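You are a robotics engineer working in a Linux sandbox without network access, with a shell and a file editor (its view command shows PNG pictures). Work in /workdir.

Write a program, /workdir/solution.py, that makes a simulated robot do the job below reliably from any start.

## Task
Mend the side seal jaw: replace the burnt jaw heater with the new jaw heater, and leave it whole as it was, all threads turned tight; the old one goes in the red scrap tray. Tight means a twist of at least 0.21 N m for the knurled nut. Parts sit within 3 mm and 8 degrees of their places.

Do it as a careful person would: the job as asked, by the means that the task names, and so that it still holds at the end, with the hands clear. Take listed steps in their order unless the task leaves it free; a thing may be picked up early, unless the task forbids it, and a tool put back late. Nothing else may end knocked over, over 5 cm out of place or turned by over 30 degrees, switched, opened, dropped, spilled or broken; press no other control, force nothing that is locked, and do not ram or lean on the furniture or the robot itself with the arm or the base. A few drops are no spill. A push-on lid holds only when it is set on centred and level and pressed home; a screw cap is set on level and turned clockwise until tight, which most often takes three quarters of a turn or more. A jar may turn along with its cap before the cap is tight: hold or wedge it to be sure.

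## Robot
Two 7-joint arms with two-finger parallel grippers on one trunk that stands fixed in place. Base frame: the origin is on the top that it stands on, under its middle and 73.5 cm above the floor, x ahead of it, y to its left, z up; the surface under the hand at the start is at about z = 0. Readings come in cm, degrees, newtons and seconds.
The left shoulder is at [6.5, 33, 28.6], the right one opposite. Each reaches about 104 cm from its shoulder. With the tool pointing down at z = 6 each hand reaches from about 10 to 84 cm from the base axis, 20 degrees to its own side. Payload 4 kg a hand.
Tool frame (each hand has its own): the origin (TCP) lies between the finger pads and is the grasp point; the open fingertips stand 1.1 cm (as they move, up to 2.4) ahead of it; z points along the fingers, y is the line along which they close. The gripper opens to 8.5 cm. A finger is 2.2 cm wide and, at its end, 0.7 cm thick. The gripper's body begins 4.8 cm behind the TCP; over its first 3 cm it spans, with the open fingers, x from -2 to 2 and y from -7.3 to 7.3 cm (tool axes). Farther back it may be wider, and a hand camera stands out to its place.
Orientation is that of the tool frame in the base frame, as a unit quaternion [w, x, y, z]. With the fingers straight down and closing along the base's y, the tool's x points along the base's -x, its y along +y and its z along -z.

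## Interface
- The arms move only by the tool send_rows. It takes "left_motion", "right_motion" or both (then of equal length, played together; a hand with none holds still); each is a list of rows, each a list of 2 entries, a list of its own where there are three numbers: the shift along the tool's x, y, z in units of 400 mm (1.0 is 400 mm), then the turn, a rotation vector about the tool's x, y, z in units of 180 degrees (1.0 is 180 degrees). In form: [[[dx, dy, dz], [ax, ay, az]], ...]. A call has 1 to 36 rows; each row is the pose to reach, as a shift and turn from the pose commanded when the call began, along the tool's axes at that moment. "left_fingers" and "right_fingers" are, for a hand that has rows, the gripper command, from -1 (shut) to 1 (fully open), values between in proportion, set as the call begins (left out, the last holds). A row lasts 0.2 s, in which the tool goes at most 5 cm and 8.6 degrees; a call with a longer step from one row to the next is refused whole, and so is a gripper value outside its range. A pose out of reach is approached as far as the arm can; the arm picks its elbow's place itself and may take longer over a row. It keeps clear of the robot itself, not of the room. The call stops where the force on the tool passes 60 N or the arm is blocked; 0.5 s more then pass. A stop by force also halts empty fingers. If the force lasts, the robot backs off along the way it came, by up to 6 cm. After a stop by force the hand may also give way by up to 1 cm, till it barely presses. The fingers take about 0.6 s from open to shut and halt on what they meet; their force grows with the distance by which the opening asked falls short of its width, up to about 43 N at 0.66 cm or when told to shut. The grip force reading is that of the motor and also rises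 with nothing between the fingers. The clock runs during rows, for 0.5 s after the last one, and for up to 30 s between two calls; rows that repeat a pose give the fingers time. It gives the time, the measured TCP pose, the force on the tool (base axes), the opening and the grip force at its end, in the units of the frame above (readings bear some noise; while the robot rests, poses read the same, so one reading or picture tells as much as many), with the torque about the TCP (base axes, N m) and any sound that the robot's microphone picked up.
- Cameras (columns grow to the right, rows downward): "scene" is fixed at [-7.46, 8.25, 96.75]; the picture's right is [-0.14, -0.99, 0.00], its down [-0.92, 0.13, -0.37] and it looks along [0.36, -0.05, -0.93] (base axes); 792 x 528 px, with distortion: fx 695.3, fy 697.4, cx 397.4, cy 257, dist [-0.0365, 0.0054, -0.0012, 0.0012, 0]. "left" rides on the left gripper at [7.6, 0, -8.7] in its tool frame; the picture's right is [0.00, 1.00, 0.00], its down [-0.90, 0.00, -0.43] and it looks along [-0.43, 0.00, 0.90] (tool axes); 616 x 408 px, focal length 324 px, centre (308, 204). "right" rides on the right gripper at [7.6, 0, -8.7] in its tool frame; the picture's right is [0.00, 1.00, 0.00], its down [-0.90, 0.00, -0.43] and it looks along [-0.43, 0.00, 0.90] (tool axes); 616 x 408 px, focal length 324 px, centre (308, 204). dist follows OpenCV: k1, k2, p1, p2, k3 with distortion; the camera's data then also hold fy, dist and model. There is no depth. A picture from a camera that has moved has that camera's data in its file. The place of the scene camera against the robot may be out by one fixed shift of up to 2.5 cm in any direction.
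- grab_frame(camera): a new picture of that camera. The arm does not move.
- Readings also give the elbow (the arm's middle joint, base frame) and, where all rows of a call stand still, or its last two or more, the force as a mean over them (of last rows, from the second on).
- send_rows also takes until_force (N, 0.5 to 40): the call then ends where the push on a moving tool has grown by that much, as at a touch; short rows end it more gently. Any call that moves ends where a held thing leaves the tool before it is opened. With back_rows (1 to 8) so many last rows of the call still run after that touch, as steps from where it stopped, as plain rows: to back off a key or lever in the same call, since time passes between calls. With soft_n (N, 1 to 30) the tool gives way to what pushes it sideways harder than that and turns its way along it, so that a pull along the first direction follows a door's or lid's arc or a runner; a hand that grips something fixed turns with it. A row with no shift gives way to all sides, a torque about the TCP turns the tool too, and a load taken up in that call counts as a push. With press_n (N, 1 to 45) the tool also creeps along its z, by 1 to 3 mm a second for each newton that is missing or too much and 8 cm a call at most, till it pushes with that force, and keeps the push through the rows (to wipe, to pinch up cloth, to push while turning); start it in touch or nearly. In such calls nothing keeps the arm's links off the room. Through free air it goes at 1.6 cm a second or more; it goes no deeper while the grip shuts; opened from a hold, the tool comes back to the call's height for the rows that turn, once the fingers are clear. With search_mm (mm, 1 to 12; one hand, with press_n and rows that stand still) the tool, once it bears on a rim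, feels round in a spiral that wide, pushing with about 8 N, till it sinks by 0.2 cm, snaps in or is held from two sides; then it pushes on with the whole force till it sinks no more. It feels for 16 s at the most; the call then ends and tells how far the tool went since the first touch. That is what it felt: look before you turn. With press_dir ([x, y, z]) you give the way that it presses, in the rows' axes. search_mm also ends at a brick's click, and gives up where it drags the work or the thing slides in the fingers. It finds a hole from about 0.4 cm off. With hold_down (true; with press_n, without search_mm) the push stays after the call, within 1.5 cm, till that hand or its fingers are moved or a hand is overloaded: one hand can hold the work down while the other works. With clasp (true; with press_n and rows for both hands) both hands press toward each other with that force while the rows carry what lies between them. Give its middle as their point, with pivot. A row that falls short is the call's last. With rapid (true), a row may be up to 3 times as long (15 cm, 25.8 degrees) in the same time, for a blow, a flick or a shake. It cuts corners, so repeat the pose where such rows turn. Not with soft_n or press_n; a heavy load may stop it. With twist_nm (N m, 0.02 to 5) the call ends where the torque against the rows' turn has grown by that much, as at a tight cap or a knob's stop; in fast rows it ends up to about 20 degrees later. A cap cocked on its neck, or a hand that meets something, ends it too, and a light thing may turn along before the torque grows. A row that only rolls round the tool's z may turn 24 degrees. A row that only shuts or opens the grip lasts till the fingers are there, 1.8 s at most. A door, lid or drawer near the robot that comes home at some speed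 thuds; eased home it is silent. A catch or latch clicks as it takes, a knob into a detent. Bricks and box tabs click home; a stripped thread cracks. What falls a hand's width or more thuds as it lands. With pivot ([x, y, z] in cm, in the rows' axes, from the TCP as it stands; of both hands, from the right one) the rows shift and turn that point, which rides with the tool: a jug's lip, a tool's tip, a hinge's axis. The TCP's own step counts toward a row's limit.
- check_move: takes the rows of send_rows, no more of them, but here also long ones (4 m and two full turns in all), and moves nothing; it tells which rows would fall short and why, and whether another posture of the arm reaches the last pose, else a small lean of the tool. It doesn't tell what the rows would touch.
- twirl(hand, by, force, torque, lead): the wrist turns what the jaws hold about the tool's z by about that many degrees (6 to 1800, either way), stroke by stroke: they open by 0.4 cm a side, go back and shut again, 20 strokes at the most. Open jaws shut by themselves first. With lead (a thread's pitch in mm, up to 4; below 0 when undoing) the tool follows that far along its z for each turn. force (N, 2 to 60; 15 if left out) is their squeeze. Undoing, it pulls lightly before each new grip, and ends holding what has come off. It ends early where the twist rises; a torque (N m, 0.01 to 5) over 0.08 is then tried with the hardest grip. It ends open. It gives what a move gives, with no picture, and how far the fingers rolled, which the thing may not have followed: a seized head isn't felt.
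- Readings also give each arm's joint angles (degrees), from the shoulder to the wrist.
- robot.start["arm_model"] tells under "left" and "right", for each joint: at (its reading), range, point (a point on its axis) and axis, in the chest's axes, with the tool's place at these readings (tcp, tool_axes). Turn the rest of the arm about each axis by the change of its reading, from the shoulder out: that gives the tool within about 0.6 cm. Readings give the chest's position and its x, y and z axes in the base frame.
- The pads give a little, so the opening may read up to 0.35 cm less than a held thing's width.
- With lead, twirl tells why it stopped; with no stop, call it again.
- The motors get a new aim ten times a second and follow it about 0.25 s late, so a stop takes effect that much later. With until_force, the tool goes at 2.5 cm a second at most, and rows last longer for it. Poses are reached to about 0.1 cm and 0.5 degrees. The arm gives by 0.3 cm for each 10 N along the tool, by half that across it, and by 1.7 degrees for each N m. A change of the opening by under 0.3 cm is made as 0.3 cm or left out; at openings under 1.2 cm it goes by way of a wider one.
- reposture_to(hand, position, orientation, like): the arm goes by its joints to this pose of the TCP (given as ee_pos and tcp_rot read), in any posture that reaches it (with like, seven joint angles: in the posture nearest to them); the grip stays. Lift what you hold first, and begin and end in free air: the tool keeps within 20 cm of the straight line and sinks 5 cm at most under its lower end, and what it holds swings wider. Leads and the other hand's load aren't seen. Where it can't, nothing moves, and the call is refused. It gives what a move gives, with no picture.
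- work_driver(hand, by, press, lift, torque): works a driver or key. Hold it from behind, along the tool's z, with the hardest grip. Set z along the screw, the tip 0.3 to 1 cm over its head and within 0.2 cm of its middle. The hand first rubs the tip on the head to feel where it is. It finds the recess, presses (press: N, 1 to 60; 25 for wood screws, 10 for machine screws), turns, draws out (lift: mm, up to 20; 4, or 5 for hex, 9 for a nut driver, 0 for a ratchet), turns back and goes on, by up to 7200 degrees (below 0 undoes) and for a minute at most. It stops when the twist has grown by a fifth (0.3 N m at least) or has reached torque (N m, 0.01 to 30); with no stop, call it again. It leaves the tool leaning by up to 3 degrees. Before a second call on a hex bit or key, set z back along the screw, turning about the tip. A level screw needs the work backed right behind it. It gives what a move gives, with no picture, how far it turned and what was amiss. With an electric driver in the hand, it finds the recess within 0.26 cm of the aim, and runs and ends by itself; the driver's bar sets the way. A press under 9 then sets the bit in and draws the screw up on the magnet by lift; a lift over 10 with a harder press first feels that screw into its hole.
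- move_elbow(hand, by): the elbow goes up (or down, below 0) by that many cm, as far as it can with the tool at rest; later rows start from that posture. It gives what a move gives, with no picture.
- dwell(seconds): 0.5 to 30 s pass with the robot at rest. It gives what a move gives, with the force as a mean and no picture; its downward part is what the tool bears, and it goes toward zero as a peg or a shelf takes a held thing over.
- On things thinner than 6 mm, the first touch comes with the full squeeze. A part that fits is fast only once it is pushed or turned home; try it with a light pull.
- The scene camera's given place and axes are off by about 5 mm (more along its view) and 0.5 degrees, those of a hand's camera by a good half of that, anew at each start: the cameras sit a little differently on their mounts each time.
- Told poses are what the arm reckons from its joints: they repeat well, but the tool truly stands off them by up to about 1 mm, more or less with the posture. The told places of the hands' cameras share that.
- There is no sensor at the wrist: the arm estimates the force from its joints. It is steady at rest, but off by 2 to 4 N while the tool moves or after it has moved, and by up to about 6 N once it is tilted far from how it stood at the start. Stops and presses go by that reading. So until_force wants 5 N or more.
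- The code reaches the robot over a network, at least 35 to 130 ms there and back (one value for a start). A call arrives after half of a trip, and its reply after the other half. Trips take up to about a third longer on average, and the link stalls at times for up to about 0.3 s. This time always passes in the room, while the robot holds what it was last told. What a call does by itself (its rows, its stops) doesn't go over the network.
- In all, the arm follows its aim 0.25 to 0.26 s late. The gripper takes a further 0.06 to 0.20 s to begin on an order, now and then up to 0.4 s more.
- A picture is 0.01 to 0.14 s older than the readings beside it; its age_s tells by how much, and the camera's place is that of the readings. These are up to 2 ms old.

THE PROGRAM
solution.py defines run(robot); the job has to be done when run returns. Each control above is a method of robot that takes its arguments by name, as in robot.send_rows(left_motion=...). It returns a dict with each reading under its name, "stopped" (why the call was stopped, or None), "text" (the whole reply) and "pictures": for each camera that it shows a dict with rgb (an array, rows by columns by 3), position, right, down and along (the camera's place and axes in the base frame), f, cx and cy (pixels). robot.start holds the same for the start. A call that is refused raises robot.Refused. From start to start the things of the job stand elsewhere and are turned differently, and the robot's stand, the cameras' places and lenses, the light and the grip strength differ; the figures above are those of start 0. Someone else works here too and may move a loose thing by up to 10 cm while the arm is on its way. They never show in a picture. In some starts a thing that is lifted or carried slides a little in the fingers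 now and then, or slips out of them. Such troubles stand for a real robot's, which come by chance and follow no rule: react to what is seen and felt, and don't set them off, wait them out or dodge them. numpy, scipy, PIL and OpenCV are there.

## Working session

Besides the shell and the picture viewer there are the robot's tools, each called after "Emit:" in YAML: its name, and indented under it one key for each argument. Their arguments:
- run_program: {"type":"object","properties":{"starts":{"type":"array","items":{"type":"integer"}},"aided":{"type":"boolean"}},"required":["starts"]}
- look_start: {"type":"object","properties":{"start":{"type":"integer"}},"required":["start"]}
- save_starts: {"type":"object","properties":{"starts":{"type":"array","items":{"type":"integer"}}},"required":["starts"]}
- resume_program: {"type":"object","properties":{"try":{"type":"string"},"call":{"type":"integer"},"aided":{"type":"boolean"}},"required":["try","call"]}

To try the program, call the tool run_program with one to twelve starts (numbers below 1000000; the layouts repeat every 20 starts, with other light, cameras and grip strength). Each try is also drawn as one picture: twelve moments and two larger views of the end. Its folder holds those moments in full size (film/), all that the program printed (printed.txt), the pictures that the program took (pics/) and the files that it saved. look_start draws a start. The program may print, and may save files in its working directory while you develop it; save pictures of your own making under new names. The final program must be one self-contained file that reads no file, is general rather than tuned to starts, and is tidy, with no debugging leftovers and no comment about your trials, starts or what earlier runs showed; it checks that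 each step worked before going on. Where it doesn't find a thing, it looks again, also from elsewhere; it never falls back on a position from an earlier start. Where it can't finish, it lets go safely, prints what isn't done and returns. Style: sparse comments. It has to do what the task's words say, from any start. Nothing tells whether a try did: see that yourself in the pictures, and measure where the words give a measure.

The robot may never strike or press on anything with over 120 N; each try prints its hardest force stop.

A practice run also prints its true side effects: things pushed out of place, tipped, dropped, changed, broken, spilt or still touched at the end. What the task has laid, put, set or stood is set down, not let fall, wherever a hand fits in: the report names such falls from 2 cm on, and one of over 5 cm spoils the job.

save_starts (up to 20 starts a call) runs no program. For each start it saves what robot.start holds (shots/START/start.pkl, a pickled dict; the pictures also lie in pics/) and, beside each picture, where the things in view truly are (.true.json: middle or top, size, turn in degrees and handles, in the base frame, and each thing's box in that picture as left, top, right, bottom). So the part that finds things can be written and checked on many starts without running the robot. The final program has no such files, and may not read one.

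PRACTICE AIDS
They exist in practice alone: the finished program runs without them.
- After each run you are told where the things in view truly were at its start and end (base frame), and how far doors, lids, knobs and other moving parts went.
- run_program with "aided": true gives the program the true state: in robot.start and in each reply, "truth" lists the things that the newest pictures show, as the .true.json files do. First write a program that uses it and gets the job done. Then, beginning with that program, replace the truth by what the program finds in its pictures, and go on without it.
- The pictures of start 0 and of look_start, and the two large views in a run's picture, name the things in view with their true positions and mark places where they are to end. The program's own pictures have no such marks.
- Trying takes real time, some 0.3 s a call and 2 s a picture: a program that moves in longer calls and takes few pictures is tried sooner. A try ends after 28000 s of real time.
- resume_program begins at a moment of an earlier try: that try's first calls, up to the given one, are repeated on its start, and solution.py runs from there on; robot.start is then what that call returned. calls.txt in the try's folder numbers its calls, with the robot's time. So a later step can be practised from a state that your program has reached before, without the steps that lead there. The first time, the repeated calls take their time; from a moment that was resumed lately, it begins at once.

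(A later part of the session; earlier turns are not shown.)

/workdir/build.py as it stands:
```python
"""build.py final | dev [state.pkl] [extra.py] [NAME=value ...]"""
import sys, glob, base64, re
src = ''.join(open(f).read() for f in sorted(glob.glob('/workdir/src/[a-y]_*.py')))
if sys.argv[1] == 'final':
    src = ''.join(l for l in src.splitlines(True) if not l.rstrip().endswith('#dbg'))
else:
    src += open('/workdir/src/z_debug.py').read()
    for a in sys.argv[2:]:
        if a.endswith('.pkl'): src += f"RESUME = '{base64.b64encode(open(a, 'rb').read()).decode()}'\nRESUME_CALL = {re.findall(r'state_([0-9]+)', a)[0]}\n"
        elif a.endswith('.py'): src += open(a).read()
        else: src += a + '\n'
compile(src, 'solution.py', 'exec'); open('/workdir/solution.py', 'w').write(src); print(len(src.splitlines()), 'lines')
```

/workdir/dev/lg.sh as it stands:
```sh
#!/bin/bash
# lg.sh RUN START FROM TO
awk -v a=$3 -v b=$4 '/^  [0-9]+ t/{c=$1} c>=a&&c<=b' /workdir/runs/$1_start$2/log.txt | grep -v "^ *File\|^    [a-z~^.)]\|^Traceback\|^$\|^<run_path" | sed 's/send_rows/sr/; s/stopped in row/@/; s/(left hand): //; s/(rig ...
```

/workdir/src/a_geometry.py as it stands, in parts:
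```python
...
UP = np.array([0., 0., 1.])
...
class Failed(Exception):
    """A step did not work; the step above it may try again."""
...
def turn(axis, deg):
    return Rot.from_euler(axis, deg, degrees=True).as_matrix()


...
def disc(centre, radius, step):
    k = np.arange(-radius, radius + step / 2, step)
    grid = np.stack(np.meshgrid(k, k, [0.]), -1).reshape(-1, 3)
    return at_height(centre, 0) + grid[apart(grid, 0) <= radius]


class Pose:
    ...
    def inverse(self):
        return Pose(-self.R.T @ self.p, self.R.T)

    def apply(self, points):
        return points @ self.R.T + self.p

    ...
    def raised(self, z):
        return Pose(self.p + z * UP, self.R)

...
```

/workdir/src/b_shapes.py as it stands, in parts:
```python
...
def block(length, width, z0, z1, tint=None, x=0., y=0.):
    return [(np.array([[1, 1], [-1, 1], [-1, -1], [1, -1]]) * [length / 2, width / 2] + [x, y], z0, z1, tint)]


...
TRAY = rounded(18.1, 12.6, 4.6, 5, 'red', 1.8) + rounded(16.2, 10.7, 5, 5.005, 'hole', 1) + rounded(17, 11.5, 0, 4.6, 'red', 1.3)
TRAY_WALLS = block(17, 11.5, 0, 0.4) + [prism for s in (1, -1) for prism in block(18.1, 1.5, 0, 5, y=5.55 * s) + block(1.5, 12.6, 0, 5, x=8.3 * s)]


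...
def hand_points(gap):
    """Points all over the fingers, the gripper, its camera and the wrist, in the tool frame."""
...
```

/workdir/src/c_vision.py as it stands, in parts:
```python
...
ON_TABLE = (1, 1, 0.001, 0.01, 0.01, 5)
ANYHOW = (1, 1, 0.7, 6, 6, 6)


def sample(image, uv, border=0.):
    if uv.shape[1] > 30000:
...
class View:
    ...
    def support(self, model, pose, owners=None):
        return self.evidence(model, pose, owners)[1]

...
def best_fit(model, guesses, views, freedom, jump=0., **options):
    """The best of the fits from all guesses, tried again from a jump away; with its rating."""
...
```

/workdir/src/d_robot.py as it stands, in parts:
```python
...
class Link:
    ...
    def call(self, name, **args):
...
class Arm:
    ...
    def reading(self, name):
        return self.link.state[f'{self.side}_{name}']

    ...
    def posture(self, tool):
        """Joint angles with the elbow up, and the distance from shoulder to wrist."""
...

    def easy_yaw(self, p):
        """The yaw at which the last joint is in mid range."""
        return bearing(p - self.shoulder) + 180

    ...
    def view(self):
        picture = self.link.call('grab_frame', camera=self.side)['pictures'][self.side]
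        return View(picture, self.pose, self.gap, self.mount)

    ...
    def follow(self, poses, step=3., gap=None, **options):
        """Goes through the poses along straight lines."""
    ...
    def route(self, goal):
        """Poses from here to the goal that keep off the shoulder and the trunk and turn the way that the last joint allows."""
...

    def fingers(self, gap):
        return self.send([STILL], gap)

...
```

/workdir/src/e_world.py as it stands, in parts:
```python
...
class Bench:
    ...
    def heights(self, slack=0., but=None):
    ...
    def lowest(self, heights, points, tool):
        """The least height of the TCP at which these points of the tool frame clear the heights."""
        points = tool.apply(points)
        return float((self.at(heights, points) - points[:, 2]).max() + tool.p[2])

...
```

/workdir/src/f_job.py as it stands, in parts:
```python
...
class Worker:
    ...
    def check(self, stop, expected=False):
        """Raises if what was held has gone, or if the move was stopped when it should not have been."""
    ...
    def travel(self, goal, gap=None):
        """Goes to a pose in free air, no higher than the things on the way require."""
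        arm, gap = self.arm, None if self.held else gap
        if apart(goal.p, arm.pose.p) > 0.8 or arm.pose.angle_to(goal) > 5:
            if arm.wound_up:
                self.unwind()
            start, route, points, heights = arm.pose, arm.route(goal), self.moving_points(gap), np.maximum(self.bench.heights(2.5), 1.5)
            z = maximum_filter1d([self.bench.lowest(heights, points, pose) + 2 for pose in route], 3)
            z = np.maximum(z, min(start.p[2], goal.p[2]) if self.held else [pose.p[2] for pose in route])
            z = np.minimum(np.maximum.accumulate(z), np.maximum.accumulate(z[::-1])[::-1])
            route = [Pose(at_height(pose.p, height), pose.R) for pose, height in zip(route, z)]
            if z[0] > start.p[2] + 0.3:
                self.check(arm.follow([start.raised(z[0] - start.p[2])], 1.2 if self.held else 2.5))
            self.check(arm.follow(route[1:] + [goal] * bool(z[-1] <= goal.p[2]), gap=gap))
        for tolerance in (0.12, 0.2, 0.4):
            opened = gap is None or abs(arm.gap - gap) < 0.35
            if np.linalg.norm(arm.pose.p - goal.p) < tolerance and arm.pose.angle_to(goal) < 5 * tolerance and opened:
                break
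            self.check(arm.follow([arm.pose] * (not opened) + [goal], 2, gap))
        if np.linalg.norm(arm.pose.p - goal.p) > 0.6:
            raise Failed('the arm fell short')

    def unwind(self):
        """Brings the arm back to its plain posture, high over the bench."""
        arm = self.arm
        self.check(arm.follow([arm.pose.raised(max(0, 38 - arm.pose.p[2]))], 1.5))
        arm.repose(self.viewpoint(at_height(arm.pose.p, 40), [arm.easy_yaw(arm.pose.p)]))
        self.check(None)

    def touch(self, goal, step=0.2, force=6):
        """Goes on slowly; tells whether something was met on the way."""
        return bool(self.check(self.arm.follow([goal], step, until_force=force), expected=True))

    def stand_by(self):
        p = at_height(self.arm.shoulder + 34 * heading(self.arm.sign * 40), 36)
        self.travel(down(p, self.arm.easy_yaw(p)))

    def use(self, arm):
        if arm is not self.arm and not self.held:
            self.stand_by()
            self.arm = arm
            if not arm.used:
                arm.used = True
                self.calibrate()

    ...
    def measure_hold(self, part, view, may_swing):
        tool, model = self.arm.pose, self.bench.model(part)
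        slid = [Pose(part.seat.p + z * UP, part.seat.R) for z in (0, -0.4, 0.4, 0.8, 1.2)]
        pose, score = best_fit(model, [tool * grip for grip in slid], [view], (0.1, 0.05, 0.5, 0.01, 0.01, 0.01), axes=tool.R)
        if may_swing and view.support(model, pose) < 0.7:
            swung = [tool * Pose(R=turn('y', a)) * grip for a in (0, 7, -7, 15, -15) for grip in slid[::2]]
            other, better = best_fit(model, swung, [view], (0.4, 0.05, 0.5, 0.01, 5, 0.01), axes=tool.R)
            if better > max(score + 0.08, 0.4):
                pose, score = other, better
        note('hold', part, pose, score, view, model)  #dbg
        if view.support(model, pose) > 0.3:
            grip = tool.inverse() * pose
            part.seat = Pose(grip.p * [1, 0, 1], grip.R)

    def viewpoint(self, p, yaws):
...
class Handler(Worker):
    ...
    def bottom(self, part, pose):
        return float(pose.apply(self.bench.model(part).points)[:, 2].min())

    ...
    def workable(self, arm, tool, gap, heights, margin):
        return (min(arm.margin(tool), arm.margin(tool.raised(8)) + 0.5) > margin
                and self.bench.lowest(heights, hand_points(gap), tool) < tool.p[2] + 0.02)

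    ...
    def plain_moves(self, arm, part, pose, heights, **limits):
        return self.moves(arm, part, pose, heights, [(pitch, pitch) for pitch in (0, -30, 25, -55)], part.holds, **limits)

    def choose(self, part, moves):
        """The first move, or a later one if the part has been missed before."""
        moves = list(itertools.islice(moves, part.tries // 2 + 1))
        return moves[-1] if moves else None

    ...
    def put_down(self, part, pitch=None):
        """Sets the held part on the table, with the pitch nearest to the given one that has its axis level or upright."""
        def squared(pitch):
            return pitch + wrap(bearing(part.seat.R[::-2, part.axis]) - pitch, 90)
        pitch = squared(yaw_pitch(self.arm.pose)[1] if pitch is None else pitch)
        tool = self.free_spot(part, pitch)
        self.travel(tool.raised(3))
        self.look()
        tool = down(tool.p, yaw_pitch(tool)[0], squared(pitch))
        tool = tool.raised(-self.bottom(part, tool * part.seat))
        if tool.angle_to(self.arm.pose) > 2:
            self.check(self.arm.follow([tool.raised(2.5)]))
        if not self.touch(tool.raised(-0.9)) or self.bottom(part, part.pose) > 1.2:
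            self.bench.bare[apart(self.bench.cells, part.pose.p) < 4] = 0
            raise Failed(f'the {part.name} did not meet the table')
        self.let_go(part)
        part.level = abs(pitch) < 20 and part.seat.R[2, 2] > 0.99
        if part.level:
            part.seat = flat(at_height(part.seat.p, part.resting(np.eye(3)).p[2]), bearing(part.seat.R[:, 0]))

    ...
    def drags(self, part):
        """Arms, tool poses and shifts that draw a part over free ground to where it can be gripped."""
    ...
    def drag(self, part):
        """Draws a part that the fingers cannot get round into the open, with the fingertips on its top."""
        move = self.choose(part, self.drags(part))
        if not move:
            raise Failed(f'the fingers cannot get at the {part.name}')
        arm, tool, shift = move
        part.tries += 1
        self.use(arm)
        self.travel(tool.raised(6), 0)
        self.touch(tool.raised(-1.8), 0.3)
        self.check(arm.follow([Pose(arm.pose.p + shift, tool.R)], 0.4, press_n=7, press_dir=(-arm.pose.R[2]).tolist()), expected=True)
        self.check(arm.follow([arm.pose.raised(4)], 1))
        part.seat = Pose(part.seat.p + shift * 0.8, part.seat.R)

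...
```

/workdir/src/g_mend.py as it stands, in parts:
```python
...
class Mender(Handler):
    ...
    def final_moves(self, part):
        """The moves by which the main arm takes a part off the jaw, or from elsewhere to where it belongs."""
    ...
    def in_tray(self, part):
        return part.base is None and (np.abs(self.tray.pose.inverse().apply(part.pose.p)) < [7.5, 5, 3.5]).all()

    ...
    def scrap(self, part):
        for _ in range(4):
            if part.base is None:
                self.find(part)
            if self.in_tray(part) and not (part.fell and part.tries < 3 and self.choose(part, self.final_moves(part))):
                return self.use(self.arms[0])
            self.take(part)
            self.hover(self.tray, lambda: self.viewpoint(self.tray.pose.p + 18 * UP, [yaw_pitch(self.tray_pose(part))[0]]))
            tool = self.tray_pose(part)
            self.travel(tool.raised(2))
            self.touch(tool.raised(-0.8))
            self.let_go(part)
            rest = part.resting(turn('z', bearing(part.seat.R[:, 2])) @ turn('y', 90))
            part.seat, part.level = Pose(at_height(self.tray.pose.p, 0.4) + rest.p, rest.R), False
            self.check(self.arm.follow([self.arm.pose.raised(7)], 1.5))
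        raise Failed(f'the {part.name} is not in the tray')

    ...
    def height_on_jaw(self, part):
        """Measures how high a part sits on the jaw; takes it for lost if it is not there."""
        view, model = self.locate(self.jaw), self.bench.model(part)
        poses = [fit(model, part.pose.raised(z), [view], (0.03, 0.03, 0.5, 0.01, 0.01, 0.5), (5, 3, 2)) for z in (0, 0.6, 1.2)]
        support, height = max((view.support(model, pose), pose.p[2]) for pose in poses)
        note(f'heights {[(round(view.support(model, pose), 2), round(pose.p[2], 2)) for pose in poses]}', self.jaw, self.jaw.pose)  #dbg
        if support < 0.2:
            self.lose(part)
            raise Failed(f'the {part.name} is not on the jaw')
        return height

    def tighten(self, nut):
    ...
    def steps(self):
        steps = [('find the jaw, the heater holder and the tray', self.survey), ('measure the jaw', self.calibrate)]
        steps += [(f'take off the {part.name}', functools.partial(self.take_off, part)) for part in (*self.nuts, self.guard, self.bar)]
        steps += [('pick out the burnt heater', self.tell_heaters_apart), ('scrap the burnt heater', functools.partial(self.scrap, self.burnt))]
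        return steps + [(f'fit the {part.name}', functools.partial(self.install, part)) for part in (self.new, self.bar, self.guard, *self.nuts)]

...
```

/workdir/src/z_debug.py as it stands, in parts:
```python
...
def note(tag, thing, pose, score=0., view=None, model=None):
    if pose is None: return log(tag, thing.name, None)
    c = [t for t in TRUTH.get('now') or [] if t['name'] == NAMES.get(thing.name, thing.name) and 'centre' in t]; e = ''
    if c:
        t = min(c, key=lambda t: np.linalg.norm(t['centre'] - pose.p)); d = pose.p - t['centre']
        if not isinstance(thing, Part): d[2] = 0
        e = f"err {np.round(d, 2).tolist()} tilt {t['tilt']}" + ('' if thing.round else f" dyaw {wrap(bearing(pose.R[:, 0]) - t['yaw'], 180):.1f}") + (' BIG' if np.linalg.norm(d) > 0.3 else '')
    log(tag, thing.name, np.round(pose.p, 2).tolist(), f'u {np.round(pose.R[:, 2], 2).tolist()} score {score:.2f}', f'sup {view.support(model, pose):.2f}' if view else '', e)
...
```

```bash
cd /workdir && dev/lg.sh 019 3 100 112 | head -30; dev/lg.sh 019 3 204 218
```

```text
  100 t272.7 sr l n1 [28.75, 27.72, 16.04] yp[-193.0, 0.0] g2.72 F[-0.4, -0.2, -0.2] J[49, 3, 38, 136, -3, 42, 5]   
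  101 t274.4 sr l n5 [28.67, 27.74, 17.01] yp[-193.0, 0.0] g2.72 F[-1.1, -1.2, 0.0] J[49, 1, 38, 135, -1, 44, 3] until_force   
  102 t275.4 sr l n2 [28.74, 27.77, 18.85] yp[-193.0, 0.0] g2.72 F[-1.3, -1.8, 0.1] J[50, -2, 37, 133, 1, 48, 0]   
  103 t276.6 sr l n3 [33.45, 24.39, 18.66] yp[-212.0, 0.0] g2.72 F[0.9, 2.2, -1.1] J[48, 8, 35, 125, -5, 50, 21]   
INJECT second nut [33.5, 24.4, 16.9]
  104 t277.7 sr l n2 [33.44, 24.4, 18.62] yp[-211.0, 0.0] g3.35 F[0.4, 2.0, -0.3] J[48, 8, 35, 125, -6, 50, 21]   
  105 t278.9 sr l n1 [33.44, 24.4, 18.62] yp[-211.0, 0.0] g0.0 F[0.4, 2.0, -0.3] J[48, 8, 35, 125, -6, 50, 21]   
OOPS the second nut slipped out of the fingers call 105
  106 t282.0 sr l n13 [33.43, 24.39, 24.05] yp[62.0, 0.0] g8.53 F[-1.1, 1.1, -1.4] J[42, 1, 26, 119, -1, 60, 102]   
  107 t282.0 grab_frame l n [33.43, 24.39, 24.05] yp[62.0, 0.0] g8.53 F[-1.1, 1.1, -1.4] J[42, 1, 26, 119, -1, 60, 102]   view 12
  108 t285.7 sr l n15 [33.49, 24.36, 23.97] yp[-197.0, 0.0] g8.53 F[-2.9, -1.3, 0.1] J[42, 2, 26, 118, -1, 60, 2]   
  109 t285.7 grab_frame l n [33.49, 24.36, 23.97] yp[-197.0, 0.0] g8.53 F[-2.9, -1.3, 0.1] J[42, 2, 26, 118, -1, 60, 2]   view 13
  110 t289.3 sr l n15 [33.51, 24.41, 24.01] yp[-98.0, -0.0] g8.53 F[-0.6, 1.8, -0.4] J[42, 1, 25, 119, 0, 60, -99]   
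  111 t289.3 grab_frame l n [33.51, 24.41, 24.01] yp[-98.0, -0.0] g8.53 F[-0.6, 1.8, -0.4] J[42, 1, 25, 119, 0, 60, -99]   view 14
candidate second nut [51.67, 6.15, 0.8] u [-0.0, -0.0, 1.0] score 0.61 sup 0.42 err [0.07, 0.05, 0.0] tilt 0
  112 t293.2 sr l n13 [42.98, 11.3, 12.78] yp[-110.0, 0.0] g8.53 F[-2.7, 1.5, 0.0] J[42, 29, 17, 105, -12, 47, -89]   
  204 t451.6 sr l n1 [31.42, 31.64, 13.48] yp[-125.0, 0.0] g4.6 F[0.1, -0.8, 1.1] J[13, 10, 11, 135, -3, 35, -54]   
  205 t453.3 sr l n5 [31.3, 31.5, 20.02] yp[-125.0, -0.0] g5.48 F[-1.8, 0.6, -0.3] J[14, 1, 11, 128, 0, 51, -58]   
  206 t453.3 grab_frame l n [31.3, 31.5, 20.02] yp[-125.0, -0.0] g5.48 F[-1.8, 0.6, -0.3] J[14, 1, 11, 128, 0, 51, -58]   view 42
sight jaw [31.42, 31.62, 0.0] u [-0.0, 0.0, 1.0] score 0.77 sup 0.70 err [0.02, 0.12, 0.0] tilt 0 dyaw 0.2
heights [(0.85, np.float64(11.78)), (0.85, np.float64(11.77)), (0.84, np.float64(11.79))] jaw [31.42, 31.62, 0.0] u [-0.0, 0.0, 1.0] score 0.00  err [0.02, 0.12, 0.0] til
height -0.03 jaw [31.42, 31.62, 0.0] u [-0.0, 0.0, 1.0] score 0.00  err [0.02, 0.12, 0.0] tilt 0 dyaw 0.2
STEP fit the heat guard call 206 t 453.3
  207 t455.5 sr l n7 [42.36, 26.0, 12.74] yp[-125.0, 0.0] g5.48 F[-2.7, 0.9, 0.9] J[17, 23, 8, 116, -5, 42, -60]   
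  208 t456.5 sr l n1 [42.36, 26.11, 10.85] yp[-125.0, -0.0] g5.48 F[-1.4, -0.3, 0.2] J[17, 25, 8, 118, -6, 38, -60]   
  209 t456.5 grab_frame l n [42.36, 26.11, 10.85] yp[-125.0, -0.0] g5.48 F[-1.4, -0.3, 0.2] J[17, 25, 8, 118, -6, 38, -60]   view 43
sight heat guard [42.35, 26.03, 1.4] u [0.0, 0.0, 1.0] score 0.92 sup 0.95 err [-0.05, 0.03, 0.0] tilt 0 dyaw -0.2
  210 t458.2 sr l n4 [42.36, 26.02, 6.64] yp[-125.0, 0.0] g6.4 F[-0.2, 1.9, -0.3] J[16, 30, 7, 120, -7, 30, -58]   
  211 t460.1 sr l n7 [42.4, 25.98, 4.58] yp[-125.0, -0.0] g6.4 F[-0.7, 0.6, 2.8] J[16, 33, 6, 120, -8, 27, -58] until_force @ 7 touch
OOPS the fingers met something above the heat guard call 211
  212 t460.8 sr l n1 [42.32, 26.04, 5.87] yp[-125.0, 0.0] g6.4 F[0.6, 1.9, 0.8] J[16, 32, 7, 120, -8, 29, -58]   
  213 t462.6 sr l n6 [42.39, 26.02, 13.45] yp[-91.0, 0.0] g8.53 F[-0.1, 0.2, 0.6] J[26, 23, 20, 116, -11, 44, -88]   
  214 t462.6 grab_frame l n [42.39, 26.02, 13.45] yp[-91.0, 0.0] g8.53 F[-0.1, 0.2, 0.6] J[26, 23, 20, 116, -11, 44, -88]   view 44
  215 t466.2 sr l n15 [42.33, 26.09, 13.38] yp[-191.0, -0.0] g8.53 F[-1.2, -0.6, 0.0] J[6, 22, -6, 116, 3, 42, -3]   
  216 t466.2 grab_frame l n [42.33, 26.09, 13.38] yp[-191.0, -0.0] g8.53 F[-1.2, -0.6, 0.0] J[6, 22, -6, 116, 3, 42, -3]   view 45
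  217 t469.9 sr l n15 [42.33, 25.97, 13.39] yp[69.0, 0.0] g8.53 F[-1.2, 0.1, -1.3] J[-13, 26, -32, 115, 19, 44, 81]   
  218 t469.9 grab_frame l n [42.33, 25.97, 13.39] yp[69.0, 0.0] g8.53 F[-1.2, 0.1, -1.3] J[-13, 26, -32, 115, 19, 44, 81]   view 46
examine heat guard [42.99, 32.19, 1.4] u [0.0, 0.0, 1.0] score 0.93 sup 0.88 err [-0.01, -0.01, -0.0] tilt 0 dyaw 0.6
leaning heat guard [42.98, 32.2, 1.35] u [0.0, -0.0, 1.0] score 0.93 sup 0.90 err [-0.02, 0.0, -0.05] tilt 0 dyaw 0.6
seen 130 True heat guard [42.99, 32.19, 1.4] u [0.0, 0.0, 1.0] score 0.93  err [-0.01, -0.01, -0.0] tilt 0 dyaw 0.6
```

```bash
cd /workdir && dev/lg.sh 019 10 147 160; grep -h "^shows" runs/01[69]_start*/log.txt | awk '{k=$2" "$3" on "$5; v=$4; a[k]=a[k]" "v} END{for(k in a) print k":"a[k]}' | while IFS=: read k v; do echo "$k: $(echo $v | tr ' ' '\n' | sort -n | head -12 | tr '\n' ' ')"; done; python3 dev/vw.py 019 10 23,24,25 0.8 3
```

```text
  147 t359.8 grab_frame l n [28.61, 1.2, 20.0] yp[-145.0, 0.0] g5.48 F[0.1, 1.1, 1.6] J[78, 19, 32, 107, -12, 57, -77]   view 22
sight jaw [28.59, 1.33, -0.0] u [0.0, -0.0, 1.0] score 0.86 sup 0.84 err [-0.01, 0.03, 0.0] tilt 0 dyaw -0.5
heads [np.float32(221.23749), np.float32(701.6859)] jaw [28.59, 1.33, -0.0] u [0.0, -0.0, 1.0] score 0.00  err [-0.01, 0.03, 0.0] tilt 0 dyaw -0.5
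STEP scrap the burnt heater call 147 t 359.8
  148 t360.8 sr l n1 [28.57, 1.34, 19.97] yp[-145.0, 0.0] g5.48 F[0.1, 0.7, 1.4] J[78, 19, 32, 107, -12, 57, -76]   
  149 t360.8 grab_frame l n [28.57, 1.34, 19.97] yp[-145.0, 0.0] g5.48 F[0.1, 0.7, 1.4] J[78, 19, 32, 107, -12, 57, -76]   view 23
sight jaw [28.6, 1.32, -0.0] u [0.0, -0.0, 1.0] score 0.85 sup 0.84 err [-0.0, 0.02, 0.0] tilt 0 dyaw -0.4
  150 t362.3 sr l n1 [30.28, 2.53, 18.27] yp[-145.0, 0.0] g3.6 F[-0.2, 0.0, 0.9] J[75, 21, 31, 109, -13, 54, -72]   
  151 t363.3 sr l n2 [30.41, 2.49, 15.1] yp[-145.0, 0.0] g3.6 F[0.6, 0.9, 1.2] J[73, 24, 30, 111, -16, 49, -70]   
  152 t365.5 sr l n8 [30.38, 2.53, 11.62] yp[-145.0, -0.0] g3.6 F[0.1, 0.6, 2.1] J[73, 28, 30, 114, -19, 43, -66] until_force   
  153 t365.5 grab_frame l n [30.38, 2.53, 11.62] yp[-145.0, -0.0] g3.6 F[0.1, 0.6, 2.1] J[73, 28, 30, 114, -19, 43, -66]   view 24
shows burnt heater 0.24 jaw [28.59, 1.29, -0.0] u [0.0, -0.0, 1.0] score 0.73 sup 0.64 err [-0.01, -0.01, 0.0] tilt 0 dyaw -0.4
OOPS the burnt heater is not between the fingers call 153
  154 t366.9 sr l n3 [30.3, 2.49, 18.35] yp[-146.0, -0.0] g3.6 F[0.2, 0.3, 0.3] J[76, 21, 33, 109, -13, 54, -72]   
  155 t367.9 sr l n2 [28.59, 1.37, 19.91] yp[-145.0, 0.0] g5.48 F[0.7, 0.3, 1.2] J[79, 20, 32, 107, -12, 57, -76]   
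  156 t367.9 grab_frame l n [28.59, 1.37, 19.91] yp[-145.0, 0.0] g5.48 F[0.7, 0.3, 1.2] J[79, 20, 32, 107, -12, 57, -76]   view 25
sight jaw [28.6, 1.34, -0.0] u [0.0, -0.0, 1.0] score 0.85 sup 0.83 err [-0.0, 0.04, 0.0] tilt 0 dyaw -0.4
  157 t369.4 sr l n1 [30.42, 2.55, 18.28] yp[-145.0, 0.0] g3.6 F[-0.1, 0.0, 1.5] J[75, 21, 32, 109, -14, 54, -71]   
  158 t370.4 sr l n2 [30.36, 2.5, 15.06] yp[-146.0, -0.0] g3.6 F[0.6, 0.9, 1.7] J[74, 24, 31, 112, -16, 49, -70]   
  159 t372.4 sr l n7 [30.29, 2.5, 11.65] yp[-145.0, 0.0] g3.6 F[0.0, 1.0, 2.3] J[72, 28, 28, 114, -19, 43, -67] until_force   
  160 t372.4 grab_frame l n [30.29, 2.5, 11.65] yp[-145.0, 0.0] g3.6 F[0.0, 1.0, 2.3] J[72, 28, 28, 114, -19, 43, -67]   view 26
shows burnt heater 0.16 jaw [28.6, 1.29, -0.0] u [0.0, -0.0, 1.0] score 0.69 sup 0.58 err [-0.0, -0.01, 0.0] tilt 0 dyaw -0.4
terminal bar on jaw: 0.73 0.77 0.85 0.85 0.87 0.88 0.90 0.91 0.91 0.92 0.92 0.92 
heat guard on jaw: 0.77 0.77 0.81 0.82 0.82 0.83 0.83 0.85 0.86 0.86 0.87 0.88 
first nut on first: 0.01 0.37 0.50 0.56 0.60 0.61 0.63 0.63 0.63 0.65 0.67 0.68 
first nut on jaw: 0.24 0.26 0.40 0.48 0.53 0.53 0.53 0.54 0.57 0.58 0.58 0.58 
heat guard on heat: 0.02 0.52 0.60 0.66 0.73 0.74 0.80 0.81 0.81 0.81 0.81 0.82 
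second nut on jaw: 0.45 0.47 0.47 0.47 0.48 0.53 0.53 0.54 0.55 0.56 0.59 0.60 
burnt heater on burnt: 0.70 0.70 0.71 0.72 0.79 0.80 
terminal bar on terminal: 0.00 0.04 0.65 0.87 0.88 0.94 0.95 0.95 0.95 0.95 0.96 0.96 
second nut on second: 0.02 0.02 0.47 0.50 0.57 0.58 0.59 0.60 0.60 0.60 0.61 0.61 
burnt heater on jaw: 0.16 0.24 0.55 0.56 0.56 0.66 0.67 0.67 0.68 0.70 0.70 0.73 
new heater on new: 0.58 0.66 0.73 0.73 0.80 
new heater on heater: 0.01 0.01 0.51 0.54 0.57 0.59 0.59 0.60 0.60 0.61 0.62 0.64 
```

```bash
cd /workdir && cp -r src old/src_019 && python3 - <<'E'
def sub(p, a, b):
    s=open(p).read(); assert s.count(a)==1, (p, a, s.count(a)); open(p,'w').write(s.replace(a,b))
# elbow
sub('src/d_robot.py', '''    def easy_yaw(self, p):''', '''    def elbow(self, tool):
        q = self.posture(tool)[0]
        return self.shoulder + turn('z', -self.sign * q[0]) @ turn('y', q[1]) @ (self.UPPER * UP)

    def forearm(self, tool):
        """Points under the forearm, in the tool frame."""
        line = np.linspace(tool.p - self.WRIST * tool.R[:, 2], self.elbow(tool), 8)
        return tool.inverse().apply(np.vstack(line[:, None] + disc([0, 0], 4.5, 4.5) - 5 * UP))

    def easy_yaw(self, p):''')
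sub('src/d_robot.py', '''    def fingers(self, gap):''', '''    def lift_elbow(self):
        sag = float(self.elbow(self.pose)[2] - self.reading('elbow')[2])
        if sag > 4:
            with contextlib.suppress(Failed):
                self.link.call('move_elbow', hand=self.side, by=sag)

    def fingers(self, gap):''')
sub('src/f_job.py', '''            self.check(arm.follow(route[1:] + [goal] * bool(z[-1] <= goal.p[2]), gap=gap))
''', '''            self.pass_through(route[1:] + [goal] * bool(z[-1] <= goal.p[2]), gap)
''')
sub('src/f_job.py', '''    def unwind(self):''', '''    def pass_through(self, poses, gap):
        """The elbow sags while the tool leans, so then it is lifted every few steps."""
        if all(pose.R[2, 2] < -0.95 for pose in poses):
            return self.check(self.arm.follow(poses, gap=gap))
        for k in range(0, len(poses), 5):
            self.check(self.arm.follow(poses[k:k + 5], gap=gap))
            self.arm.lift_elbow()

    def unwind(self):''')
sub('src/f_job.py', '''self.bench.lowest(heights, hand_points(gap), tool) < tool.p[2] + 0.02)''', '''self.bench.lowest(heights, np.vstack([hand_points(gap), arm.forearm(tool)]), tool) < tool.p[2] + 0.02)''')
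# nut flip
sub('src/f_job.py', '''        note('hold', part, pose, score, view, model)  #dbg
        if view.support(model, pose) > 0.3:
            grip = tool.inverse() * pose
            part.seat = Pose(grip.p * [1, 0, 1], grip.R)
''', '''        flipped = False
        if isinstance(part, Nut):
            # the hub's rim is faint, so the pose that has it on top gets a head start
            other, better = best_fit(model, [tool * grip * Pose(R=turn('x', 180)) for grip in slid], [view], SLIDING, axes=tool.R)
            flipped = better > max(score + 0.03 - 0.07 * pose.R[2, 2], 0.45)
            note(f'flip {flipped} {better - score:.2f}', part, other, better)  #dbg
            pose = other if flipped else pose
        note('hold', part, pose, score, view, model)  #dbg
        if view.support(model, pose) > 0.3:
            grip = tool.inverse() * pose
            part.seat = Pose(grip.p * [1, 0, 1], grip.R)
        if flipped:
            raise Failed(f'the {part.name} is the other way up')
''')
sub('src/f_job.py', '''[view], (0.1, 0.05, 0.5, 0.01, 0.01, 0.01), axes=tool.R)''', '''[view], SLIDING, axes=tool.R)''')
sub('src/f_job.py', '''[view], (0.4, 0.05, 0.5, 0.01, 5, 0.01), axes=tool.R)''', '''[view], SWINGING, axes=tool.R)''')
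sub('src/c_vision.py', '''ANYHOW = (1, 1, 0.7, 6, 6, 6)
''', '''ANYHOW = (1, 1, 0.7, 6, 6, 6)
SLIDING = (0.1, 0.05, 0.5, 0.01, 0.01, 0.01)
SWINGING = (0.4, 0.05, 0.5, 0.01, 5, 0.01)
''')
# setting down
sub('src/f_job.py', '''    def stand_by(self):''', '''    def lower_onto(self, tool):
        """Lowers the held part till it bears, as it should at this pose. The force reading drifts, so an early stop has to come twice."""
        for _ in range(3):
            before, met = self.arm.pose.p[2], self.touch(tool.raised(-0.9))
            if not met or not tool.p[2] + 0.5 < self.arm.pose.p[2] < before - 0.3:
                break
        return met and self.arm.pose.p[2] < tool.p[2] + 1.2

    def stand_by(self):''')
sub('src/f_job.py', '''        if not self.touch(tool.raised(-0.9)) or self.bottom(part, part.pose) > 1.2:''', '''        if not self.lower_onto(tool):''')
sub('src/g_mend.py', '''            self.touch(tool.raised(-0.8))
''', '''            self.lower_onto(tool)
''')
# re-take from the tray
sub('src/g_mend.py', '''not (part.fell and part.tries < 3 and self.choose(part, self.final_moves(part))):''', '''not (part.fell and part.tries < 4):''')
sub('src/f_job.py', '''        move = self.choose(part, self.drags(part))
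        if not move:
            raise Failed(f'the fingers cannot get at the {part.name}')
        arm, tool, shift = move
        part.tries += 1
''', '''        move = self.choose(part, self.drags(part))
        part.tries += 1
        if not move:
            raise Failed(f'the fingers cannot get at the {part.name}')
        arm, tool, shift = move
''')
# height
sub('src/g_mend.py', '''        support, height = max((view.support(model, pose), pose.p[2]) for pose in poses)
''', '''        best = max(poses, key=lambda pose: view.support(model, pose) - 0.15 * abs(pose.p[2] - part.home.p[2]))
''')
sub('src/g_mend.py', '''        if support < 0.2:''', '''        if view.support(model, best) < 0.2:''')
sub('src/g_mend.py', '''        return height
''', '''        return best.p[2]
''')
E
python3 build.py dev && python3 dev/t27.py runs/019_start6/state_189.pkl "burnt heater"; ls runs/019_start18/*.pkl runs/019_start0/*.pkl runs/019_start6/*.pkl | tr '\n' ' '; grep STEP runs/019_start18/log.txt runs/019_start0/log.txt
```

```text
1586 lines
[-27.7  -0.5   1.2] [[ 0.   -0.95 -0.31]
 [-0.   -0.31  0.95]
 [-1.   -0.   -0.  ]] True
0.5 left 0 [] 0.1s
0.5 right 0 [] 0.1s
0 left 0 [] 0.1s
0 right 0 [] 0.1s
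[] 3.309831142425537
runs/019_start0/state_125.pkl runs/019_start0/state_140.pkl runs/019_start0/state_154.pkl runs/019_start0/state_156.pkl runs/019_start0/state_16.pkl runs/019_start0/state_166.pkl runs/019_start0/state_204.pkl runs/019_start0/state_224.pkl runs/019_start0/state_239.pkl runs/019_start0/state_255.pkl runs/019_start0/state_282.pkl runs/019_start0/state_323.pkl runs/019_start0/state_58.pkl runs/019_start0/state_76.pkl runs/019_start0/state_8.pkl runs/019_start18/state_114.pkl runs/019_start18/state_125.pkl runs/019_start18/state_137.pkl runs/019_start18/state_151.pkl runs/019_start18/state_153.pkl runs/019_start18/state_16.pkl runs/019_start18/state_176.pkl runs/019_start18/state_195.pkl runs/019_start18/state_204.pkl runs/019_start18/state_231.pkl runs/019_start18/state_303.pkl runs/019_start18/state_372.pkl runs/019_start18/state_65.pkl runs/019_start18/state_8.pkl runs/019_start6/state_125.pkl runs/019_start6/state_141.pkl runs/019_start6/state_156.pkl runs/019_start6/state_159.pkl runs/019_start6/state_170.pkl runs/019_start6/state_189.pkl runs/019_start6/state_211.pkl runs/019_start6/state_22.pkl runs/019_start6/state_229.pkl runs/019_start6/state_240.pkl runs/019_start6/state_311.pkl runs/019_start6/state_374.pkl runs/019_start6/state_7.pkl runs/019_start6/state_74.pkl runs/019_start18/log.txt:STEP find the jaw, the heater holder and the tray call 0 t 0.0
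runs/019_start18/log.txt:STEP measure the jaw call 8 t 28.3
runs/019_start18/log.txt:STEP take off the first nut call 16 t 39.0
runs/019_start18/log.txt:STEP take off the second nut call 65 t 157.0
runs/019_start18/log.txt:STEP take off the heat guard call 114 t 277.6
runs/019_start18/log.txt:STEP take off the terminal bar call 137 t 314.3
runs/019_start18/log.txt:STEP pick out the burnt heater call 151 t 338.1
runs/019_start18/log.txt:STEP scrap the burnt heater call 153 t 341.0
runs/019_start18/log.txt:STEP fit the new heater call 176 t 389.1
runs/019_start18/log.txt:STEP fit the terminal bar call 195 t 425.7
runs/019_start18/log.txt:STEP fit the heat guard call 231 t 484.3
runs/019_start18/log.txt:STEP fit the first nut call 303 t 611.1
runs/019_start18/log.txt:STEP fit the second nut call 372 t 787.8
runs/019_start0/log.txt:STEP find the jaw, the heater holder and the tray call 0 t 0.0
runs/019_start0/log.txt:STEP measure the jaw call 8 t 29.6
runs/019_start0/log.txt:STEP take off the first nut call 16 t 40.2
runs/019_start0/log.txt:STEP take off the second nut call 76 t 180.2
runs/019_start0/log.txt:STEP take off the heat guard call 125 t 297.9
runs/019_start0/log.txt:STEP take off the terminal bar call 140 t 319.9
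runs/019_start0/log.txt:STEP pick out the burnt heater call 154 t 340.0
runs/019_start0/log.txt:STEP scrap the burnt heater call 156 t 343.2
runs/019_start0/log.txt:STEP fit the new heater call 204 t 413.3
runs/019_start0/log.txt:STEP fit the terminal bar call 224 t 451.9
runs/019_start0/log.txt:STEP fit the heat guard call 239 t 474.7
runs/019_start0/log.txt:STEP fit the first nut call 255 t 495.7
runs/019_start0/log.txt:STEP fit the second nut call 323 t 661.1
```

```bash
cd /workdir && python3 - <<'E'
def sub(p, a, b):
    s=open(p).read(); assert s.count(a)==1, (p, a, s.count(a)); open(p,'w').write(s.replace(a,b))
sub('src/b_shapes.py', '''TRAY_WALLS = block(17, 11.5, 0, 0.4) + [prism for s in (1, -1) for prism in block(18.1, 1.5, 0, 5, y=5.55 * s) + block(1.5, 12.6, 0, 5, x=8.3 * s)]
''', '''TRAY_WALLS = block(17, 11.5, 0, 0.4) + [prism for s in (1, -1) for thick, top in ((1.5, 3), (0.9, 5)) for prism in
                                        block(18.1, thick, 0, top, y=s * (12.6 - thick) / 2) + block(thick, 12.6, 0, top, x=s * (18.1 - thick) / 2)]
''')
sub('src/g_mend.py', '''            if self.in_tray(part) and not (part.fell and part.tries < 4):
                return self.use(self.arms[0])
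''', '''            again = part.fell and part.tries < 3 and any(self.plain_moves(self.arms[0], part, part.pose, self.bench.heights(0, part)))
            if self.in_tray(part) and not again:
                return self.use(self.arms[0])
''')
E
python3 build.py dev && python3 dev/t27.py runs/019_start6/state_189.pkl "burnt heater" v; python3 build.py dev runs/019_start18/state_231.pkl
```

```text
1588 lines
[-27.7  -0.5   1.2] [[ 0.   -0.95 -0.31]
 [-0.   -0.31  0.95]
 [-1.   -0.   -0.  ]] True
0.5 left 0 [] 0.1s
0.5 right 0 [] 0.1s
0 left 0 [] 0.1s
0 right 0 [] 0.1s
[-25.   -0.6   3. ] [-252.    0.] [16.3, -3.3] 0.7 [-1.8 -4.4 -1.3] [-23.3  -5.    4.3]
[-25.   -0.6   3. ] [-72.   0.] [-2.3, -3.3] 0.7 [-1.8  2.6 -1.3] [-26.9  -3.2   4.3]
[-27.7  -0.5   3. ] [-252.    0.] [14.8, -8.3] 2.4 [ 1.1 -1.9  2.4] [-28.8  -2.5   0.6]
[-27.7  -0.5   3. ] [-72.   0.] [-2.3, -8.3] 2.4 [-1.1  1.9  2.4] [-28.8  -2.5   0.6]
[-30.2  -0.5   3. ] [-252.    0.] [12.3, -8.3] 4.4 [ 1.1 -1.9  2.4] [-31.3  -2.4   0.6]
[-30.2  -0.5   3. ] [-72.   0.] [-2.3, -8.3] 4.4 [-1.1  1.2  2.4] [-31.3  -1.7   0.6]
[-24.3  -0.6   3.2] [-252.  -30.] [-7.6, -1.2] 1.5 [-1.8 -4.4 -1.3] [-22.2  -5.    3.5]
[-25.8  -0.6   3.2] [-72. -30.] [-2.4, -3.4] 1.5 [-1.8  2.6 -1.3] [-28.1  -3.2   3.5]
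[-26.9  -0.5   3.2] [-252.  -30.] [-7.2, -1.7] 3.3 [ 1.1 -1.9  2.4] [-29.1  -2.4   1.7]
[-28.4  -0.5   3.2] [-72. -30.] [-2.3, -2.1] 2.8 [-1.1  1.9  0.5] [-29.2  -2.4   2.2]
[-29.4  -0.5   3.2] [-252.  -30.] [-6.2, -2.3] 4.4 [-1.1 -1.9  2.4] [-29.7  -2.4   0.6]
[-30.9  -0.5   3.2] [-72. -30.] [-3.7, -1.2] 4.4 [-1.1  1.9  2.4] [-30.7  -2.4   0.6]
[-25.7  -0.6   3.2] [-252.   25.] [3.9, -4.1] 1.3 [ 1.8 -2.6 -1.3] [-27.9  -3.2   3.7]
[-24.4  -0.6   3.2] [-72.  25.] [-1.7, 4.1] 1.3 [ 1.8  4.4 -1.3] [-22.3  -5.    3.7]
[-28.3  -0.5   3.2] [-252.   25.] [1.3, -3.2] 2.7 [ 1.1 -1.9  0.5] [-29.2  -2.4   2.3]
[-27.   -0.5   3.2] [-72.  25.] [-0.7, 2.2] 3.5 [-1.1  1.9  2.4] [-29.1  -2.4   1.5]
[-30.8  -0.5   3.2] [-252.   25.] [-1.3, -2.0] 4.4 [ 1.1 -1.9  2.4] [-30.9  -2.4   0.6]
[-29.5  -0.5   3.2] [-72.  25.] [-1.5, 0.5] 4.4 [1.1 1.9 2.4] [-29.6  -2.4   0.6]
[-23.9  -0.6   2.9] [-252.  -55.] [-8.0, -1.8] 3.4 [ -4.7   0.9 -20.7] [-4.3 -0.1 10.9]
[-26.1  -0.6   2.9] [-72. -55.] [-9.1, 0.1] 2.9 [-1.8  2.6 -1.3] [-28.3  -3.2   2.1]
[-26.6  -0.6   2.9] [-252.  -55.] [-8.0, -2.2] 2.9 [-1.8 -4.2 -1.3] [-24.6  -4.8   2.1]
[-28.8  -0.5   2.9] [-72. -55.] [-11.8, -0.8] 3.3 [-1.1  1.9  0.5] [-29.   -2.5   1.7]
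[-29.1  -0.5   2.9] [-252.  -55.] [-8.0, -2.4] 4.4 [-1.1 -1.9  2.4] [-30.5  -2.4   0.6]
[-31.3  -0.5   2.9] [-72. -55.] [-14.3, -1.5] 4.4 [-1.1  1.9  2.4] [-30.   -2.4   0.6]
[-26.   -0.6   3.1] [-252.   45.] [-5.3, 0.3] 2.3 [ 1.8 -2.6 -1.3] [-28.3  -3.2   2.7]
[-24.1  -0.6   3.1] [-72.  45.] [-8.0, 11.4] 2.3 [ 1.8  4.4 -1.3] [-21.9  -5.    2.7]
[-28.7  -0.5   3.1] [-252.   45.] [-7.9, 2.1] 3.1 [ 1.1 -1.9  0.5] [-29.1  -2.4   1.9]
[-26.7  -0.5   3.1] [-72.  45.] [-8.0, 9.2] 2.8 [-1.1  1.9  2.4] [-29.2  -2.4   2.2]
[-31.2  -0.5   3.1] [-252.   45.] [-10.4, 3.8] 4.4 [ 1.1 -1.9  2.4] [-30.3  -2.4   0.6]
[-29.2  -0.5   3.1] [-72.  45.] [-8.0, 7.2] 4.4 [1.1 1.9 2.4] [-30.2  -2.4   0.6]
[('left', array([ 23. , -22.4,   4.2]), array([-253.,    0.]), array([-1.7,  2.5,  0. ])), ('left', array([ 23. , -22.4,   4.2]), array([-253.,    0.]), array([-2.3,  2. ,  0. ])), ('left', array([ 23. , -22.4,   4.2]), array([-253.,    0.]), array([-2.7,  1.3,  0. ]))] 0.9247918128967285
1590 lines
```

Emit:
resume_program:
  try: "019_start18"
  call: 231
  aided: true

```text
start 18: the program ran to its end; ended at 981 s after 207 calls; force stops 0; side effects: none; picture: runs/020_start18/film.png
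truly, at the start (base frame, cm): side seal jaw middle [30.6, 30.0, 7.2], turned -47.0 degrees; jaw heater middle [46.7, -1.5, 5.0], turned -93.0 degrees; terminal bar middle [30.6, 30.0, 11.8], turned -47.0 degrees; heat guard middle [30.6, 30.0, 11.5], turned -47.0 degrees; knurled nut middle [27.5, 33.4, 13.7], turned -47.0 degrees; knurled nut middle [33.7, 26.6, 13.7], turned -47.0 degrees; red scrap tray top [33.1, 0.2, 0.4], turned 75.0 degrees; scrap tray middle [33.1, 0.2, 2.5], turned 75.0 degrees; heater holder middle [46.3, -8.2, 1.7], turned -93.0 degrees; leaflet middle [59.8, 24.9, 13.3], turned -84.0 degrees
truly, at the end (base frame, cm): side seal jaw middle [30.5, 29.9, 7.2], turned -47.0 degrees; heat guard middle [30.5, 29.9, 11.5], turned -47.0 degrees; knurled nut middle [27.4, 33.3, 13.7], turned -166.0 degrees; knurled nut middle [33.6, 26.5, 13.7], turned 86.0 degrees; burnt jaw heater middle [33.5, 2.1, 1.1], turned 139.0 degrees; red scrap tray top [33.1, 0.2, 0.4], turned 75.0 degrees; leaflet middle [59.8, 24.9, 13.3], turned -84.0 degrees; scrap tray middle [33.1, 0.2, 2.5], turned 75.0 degrees
The heater is replaced and both nuts are tight.
```

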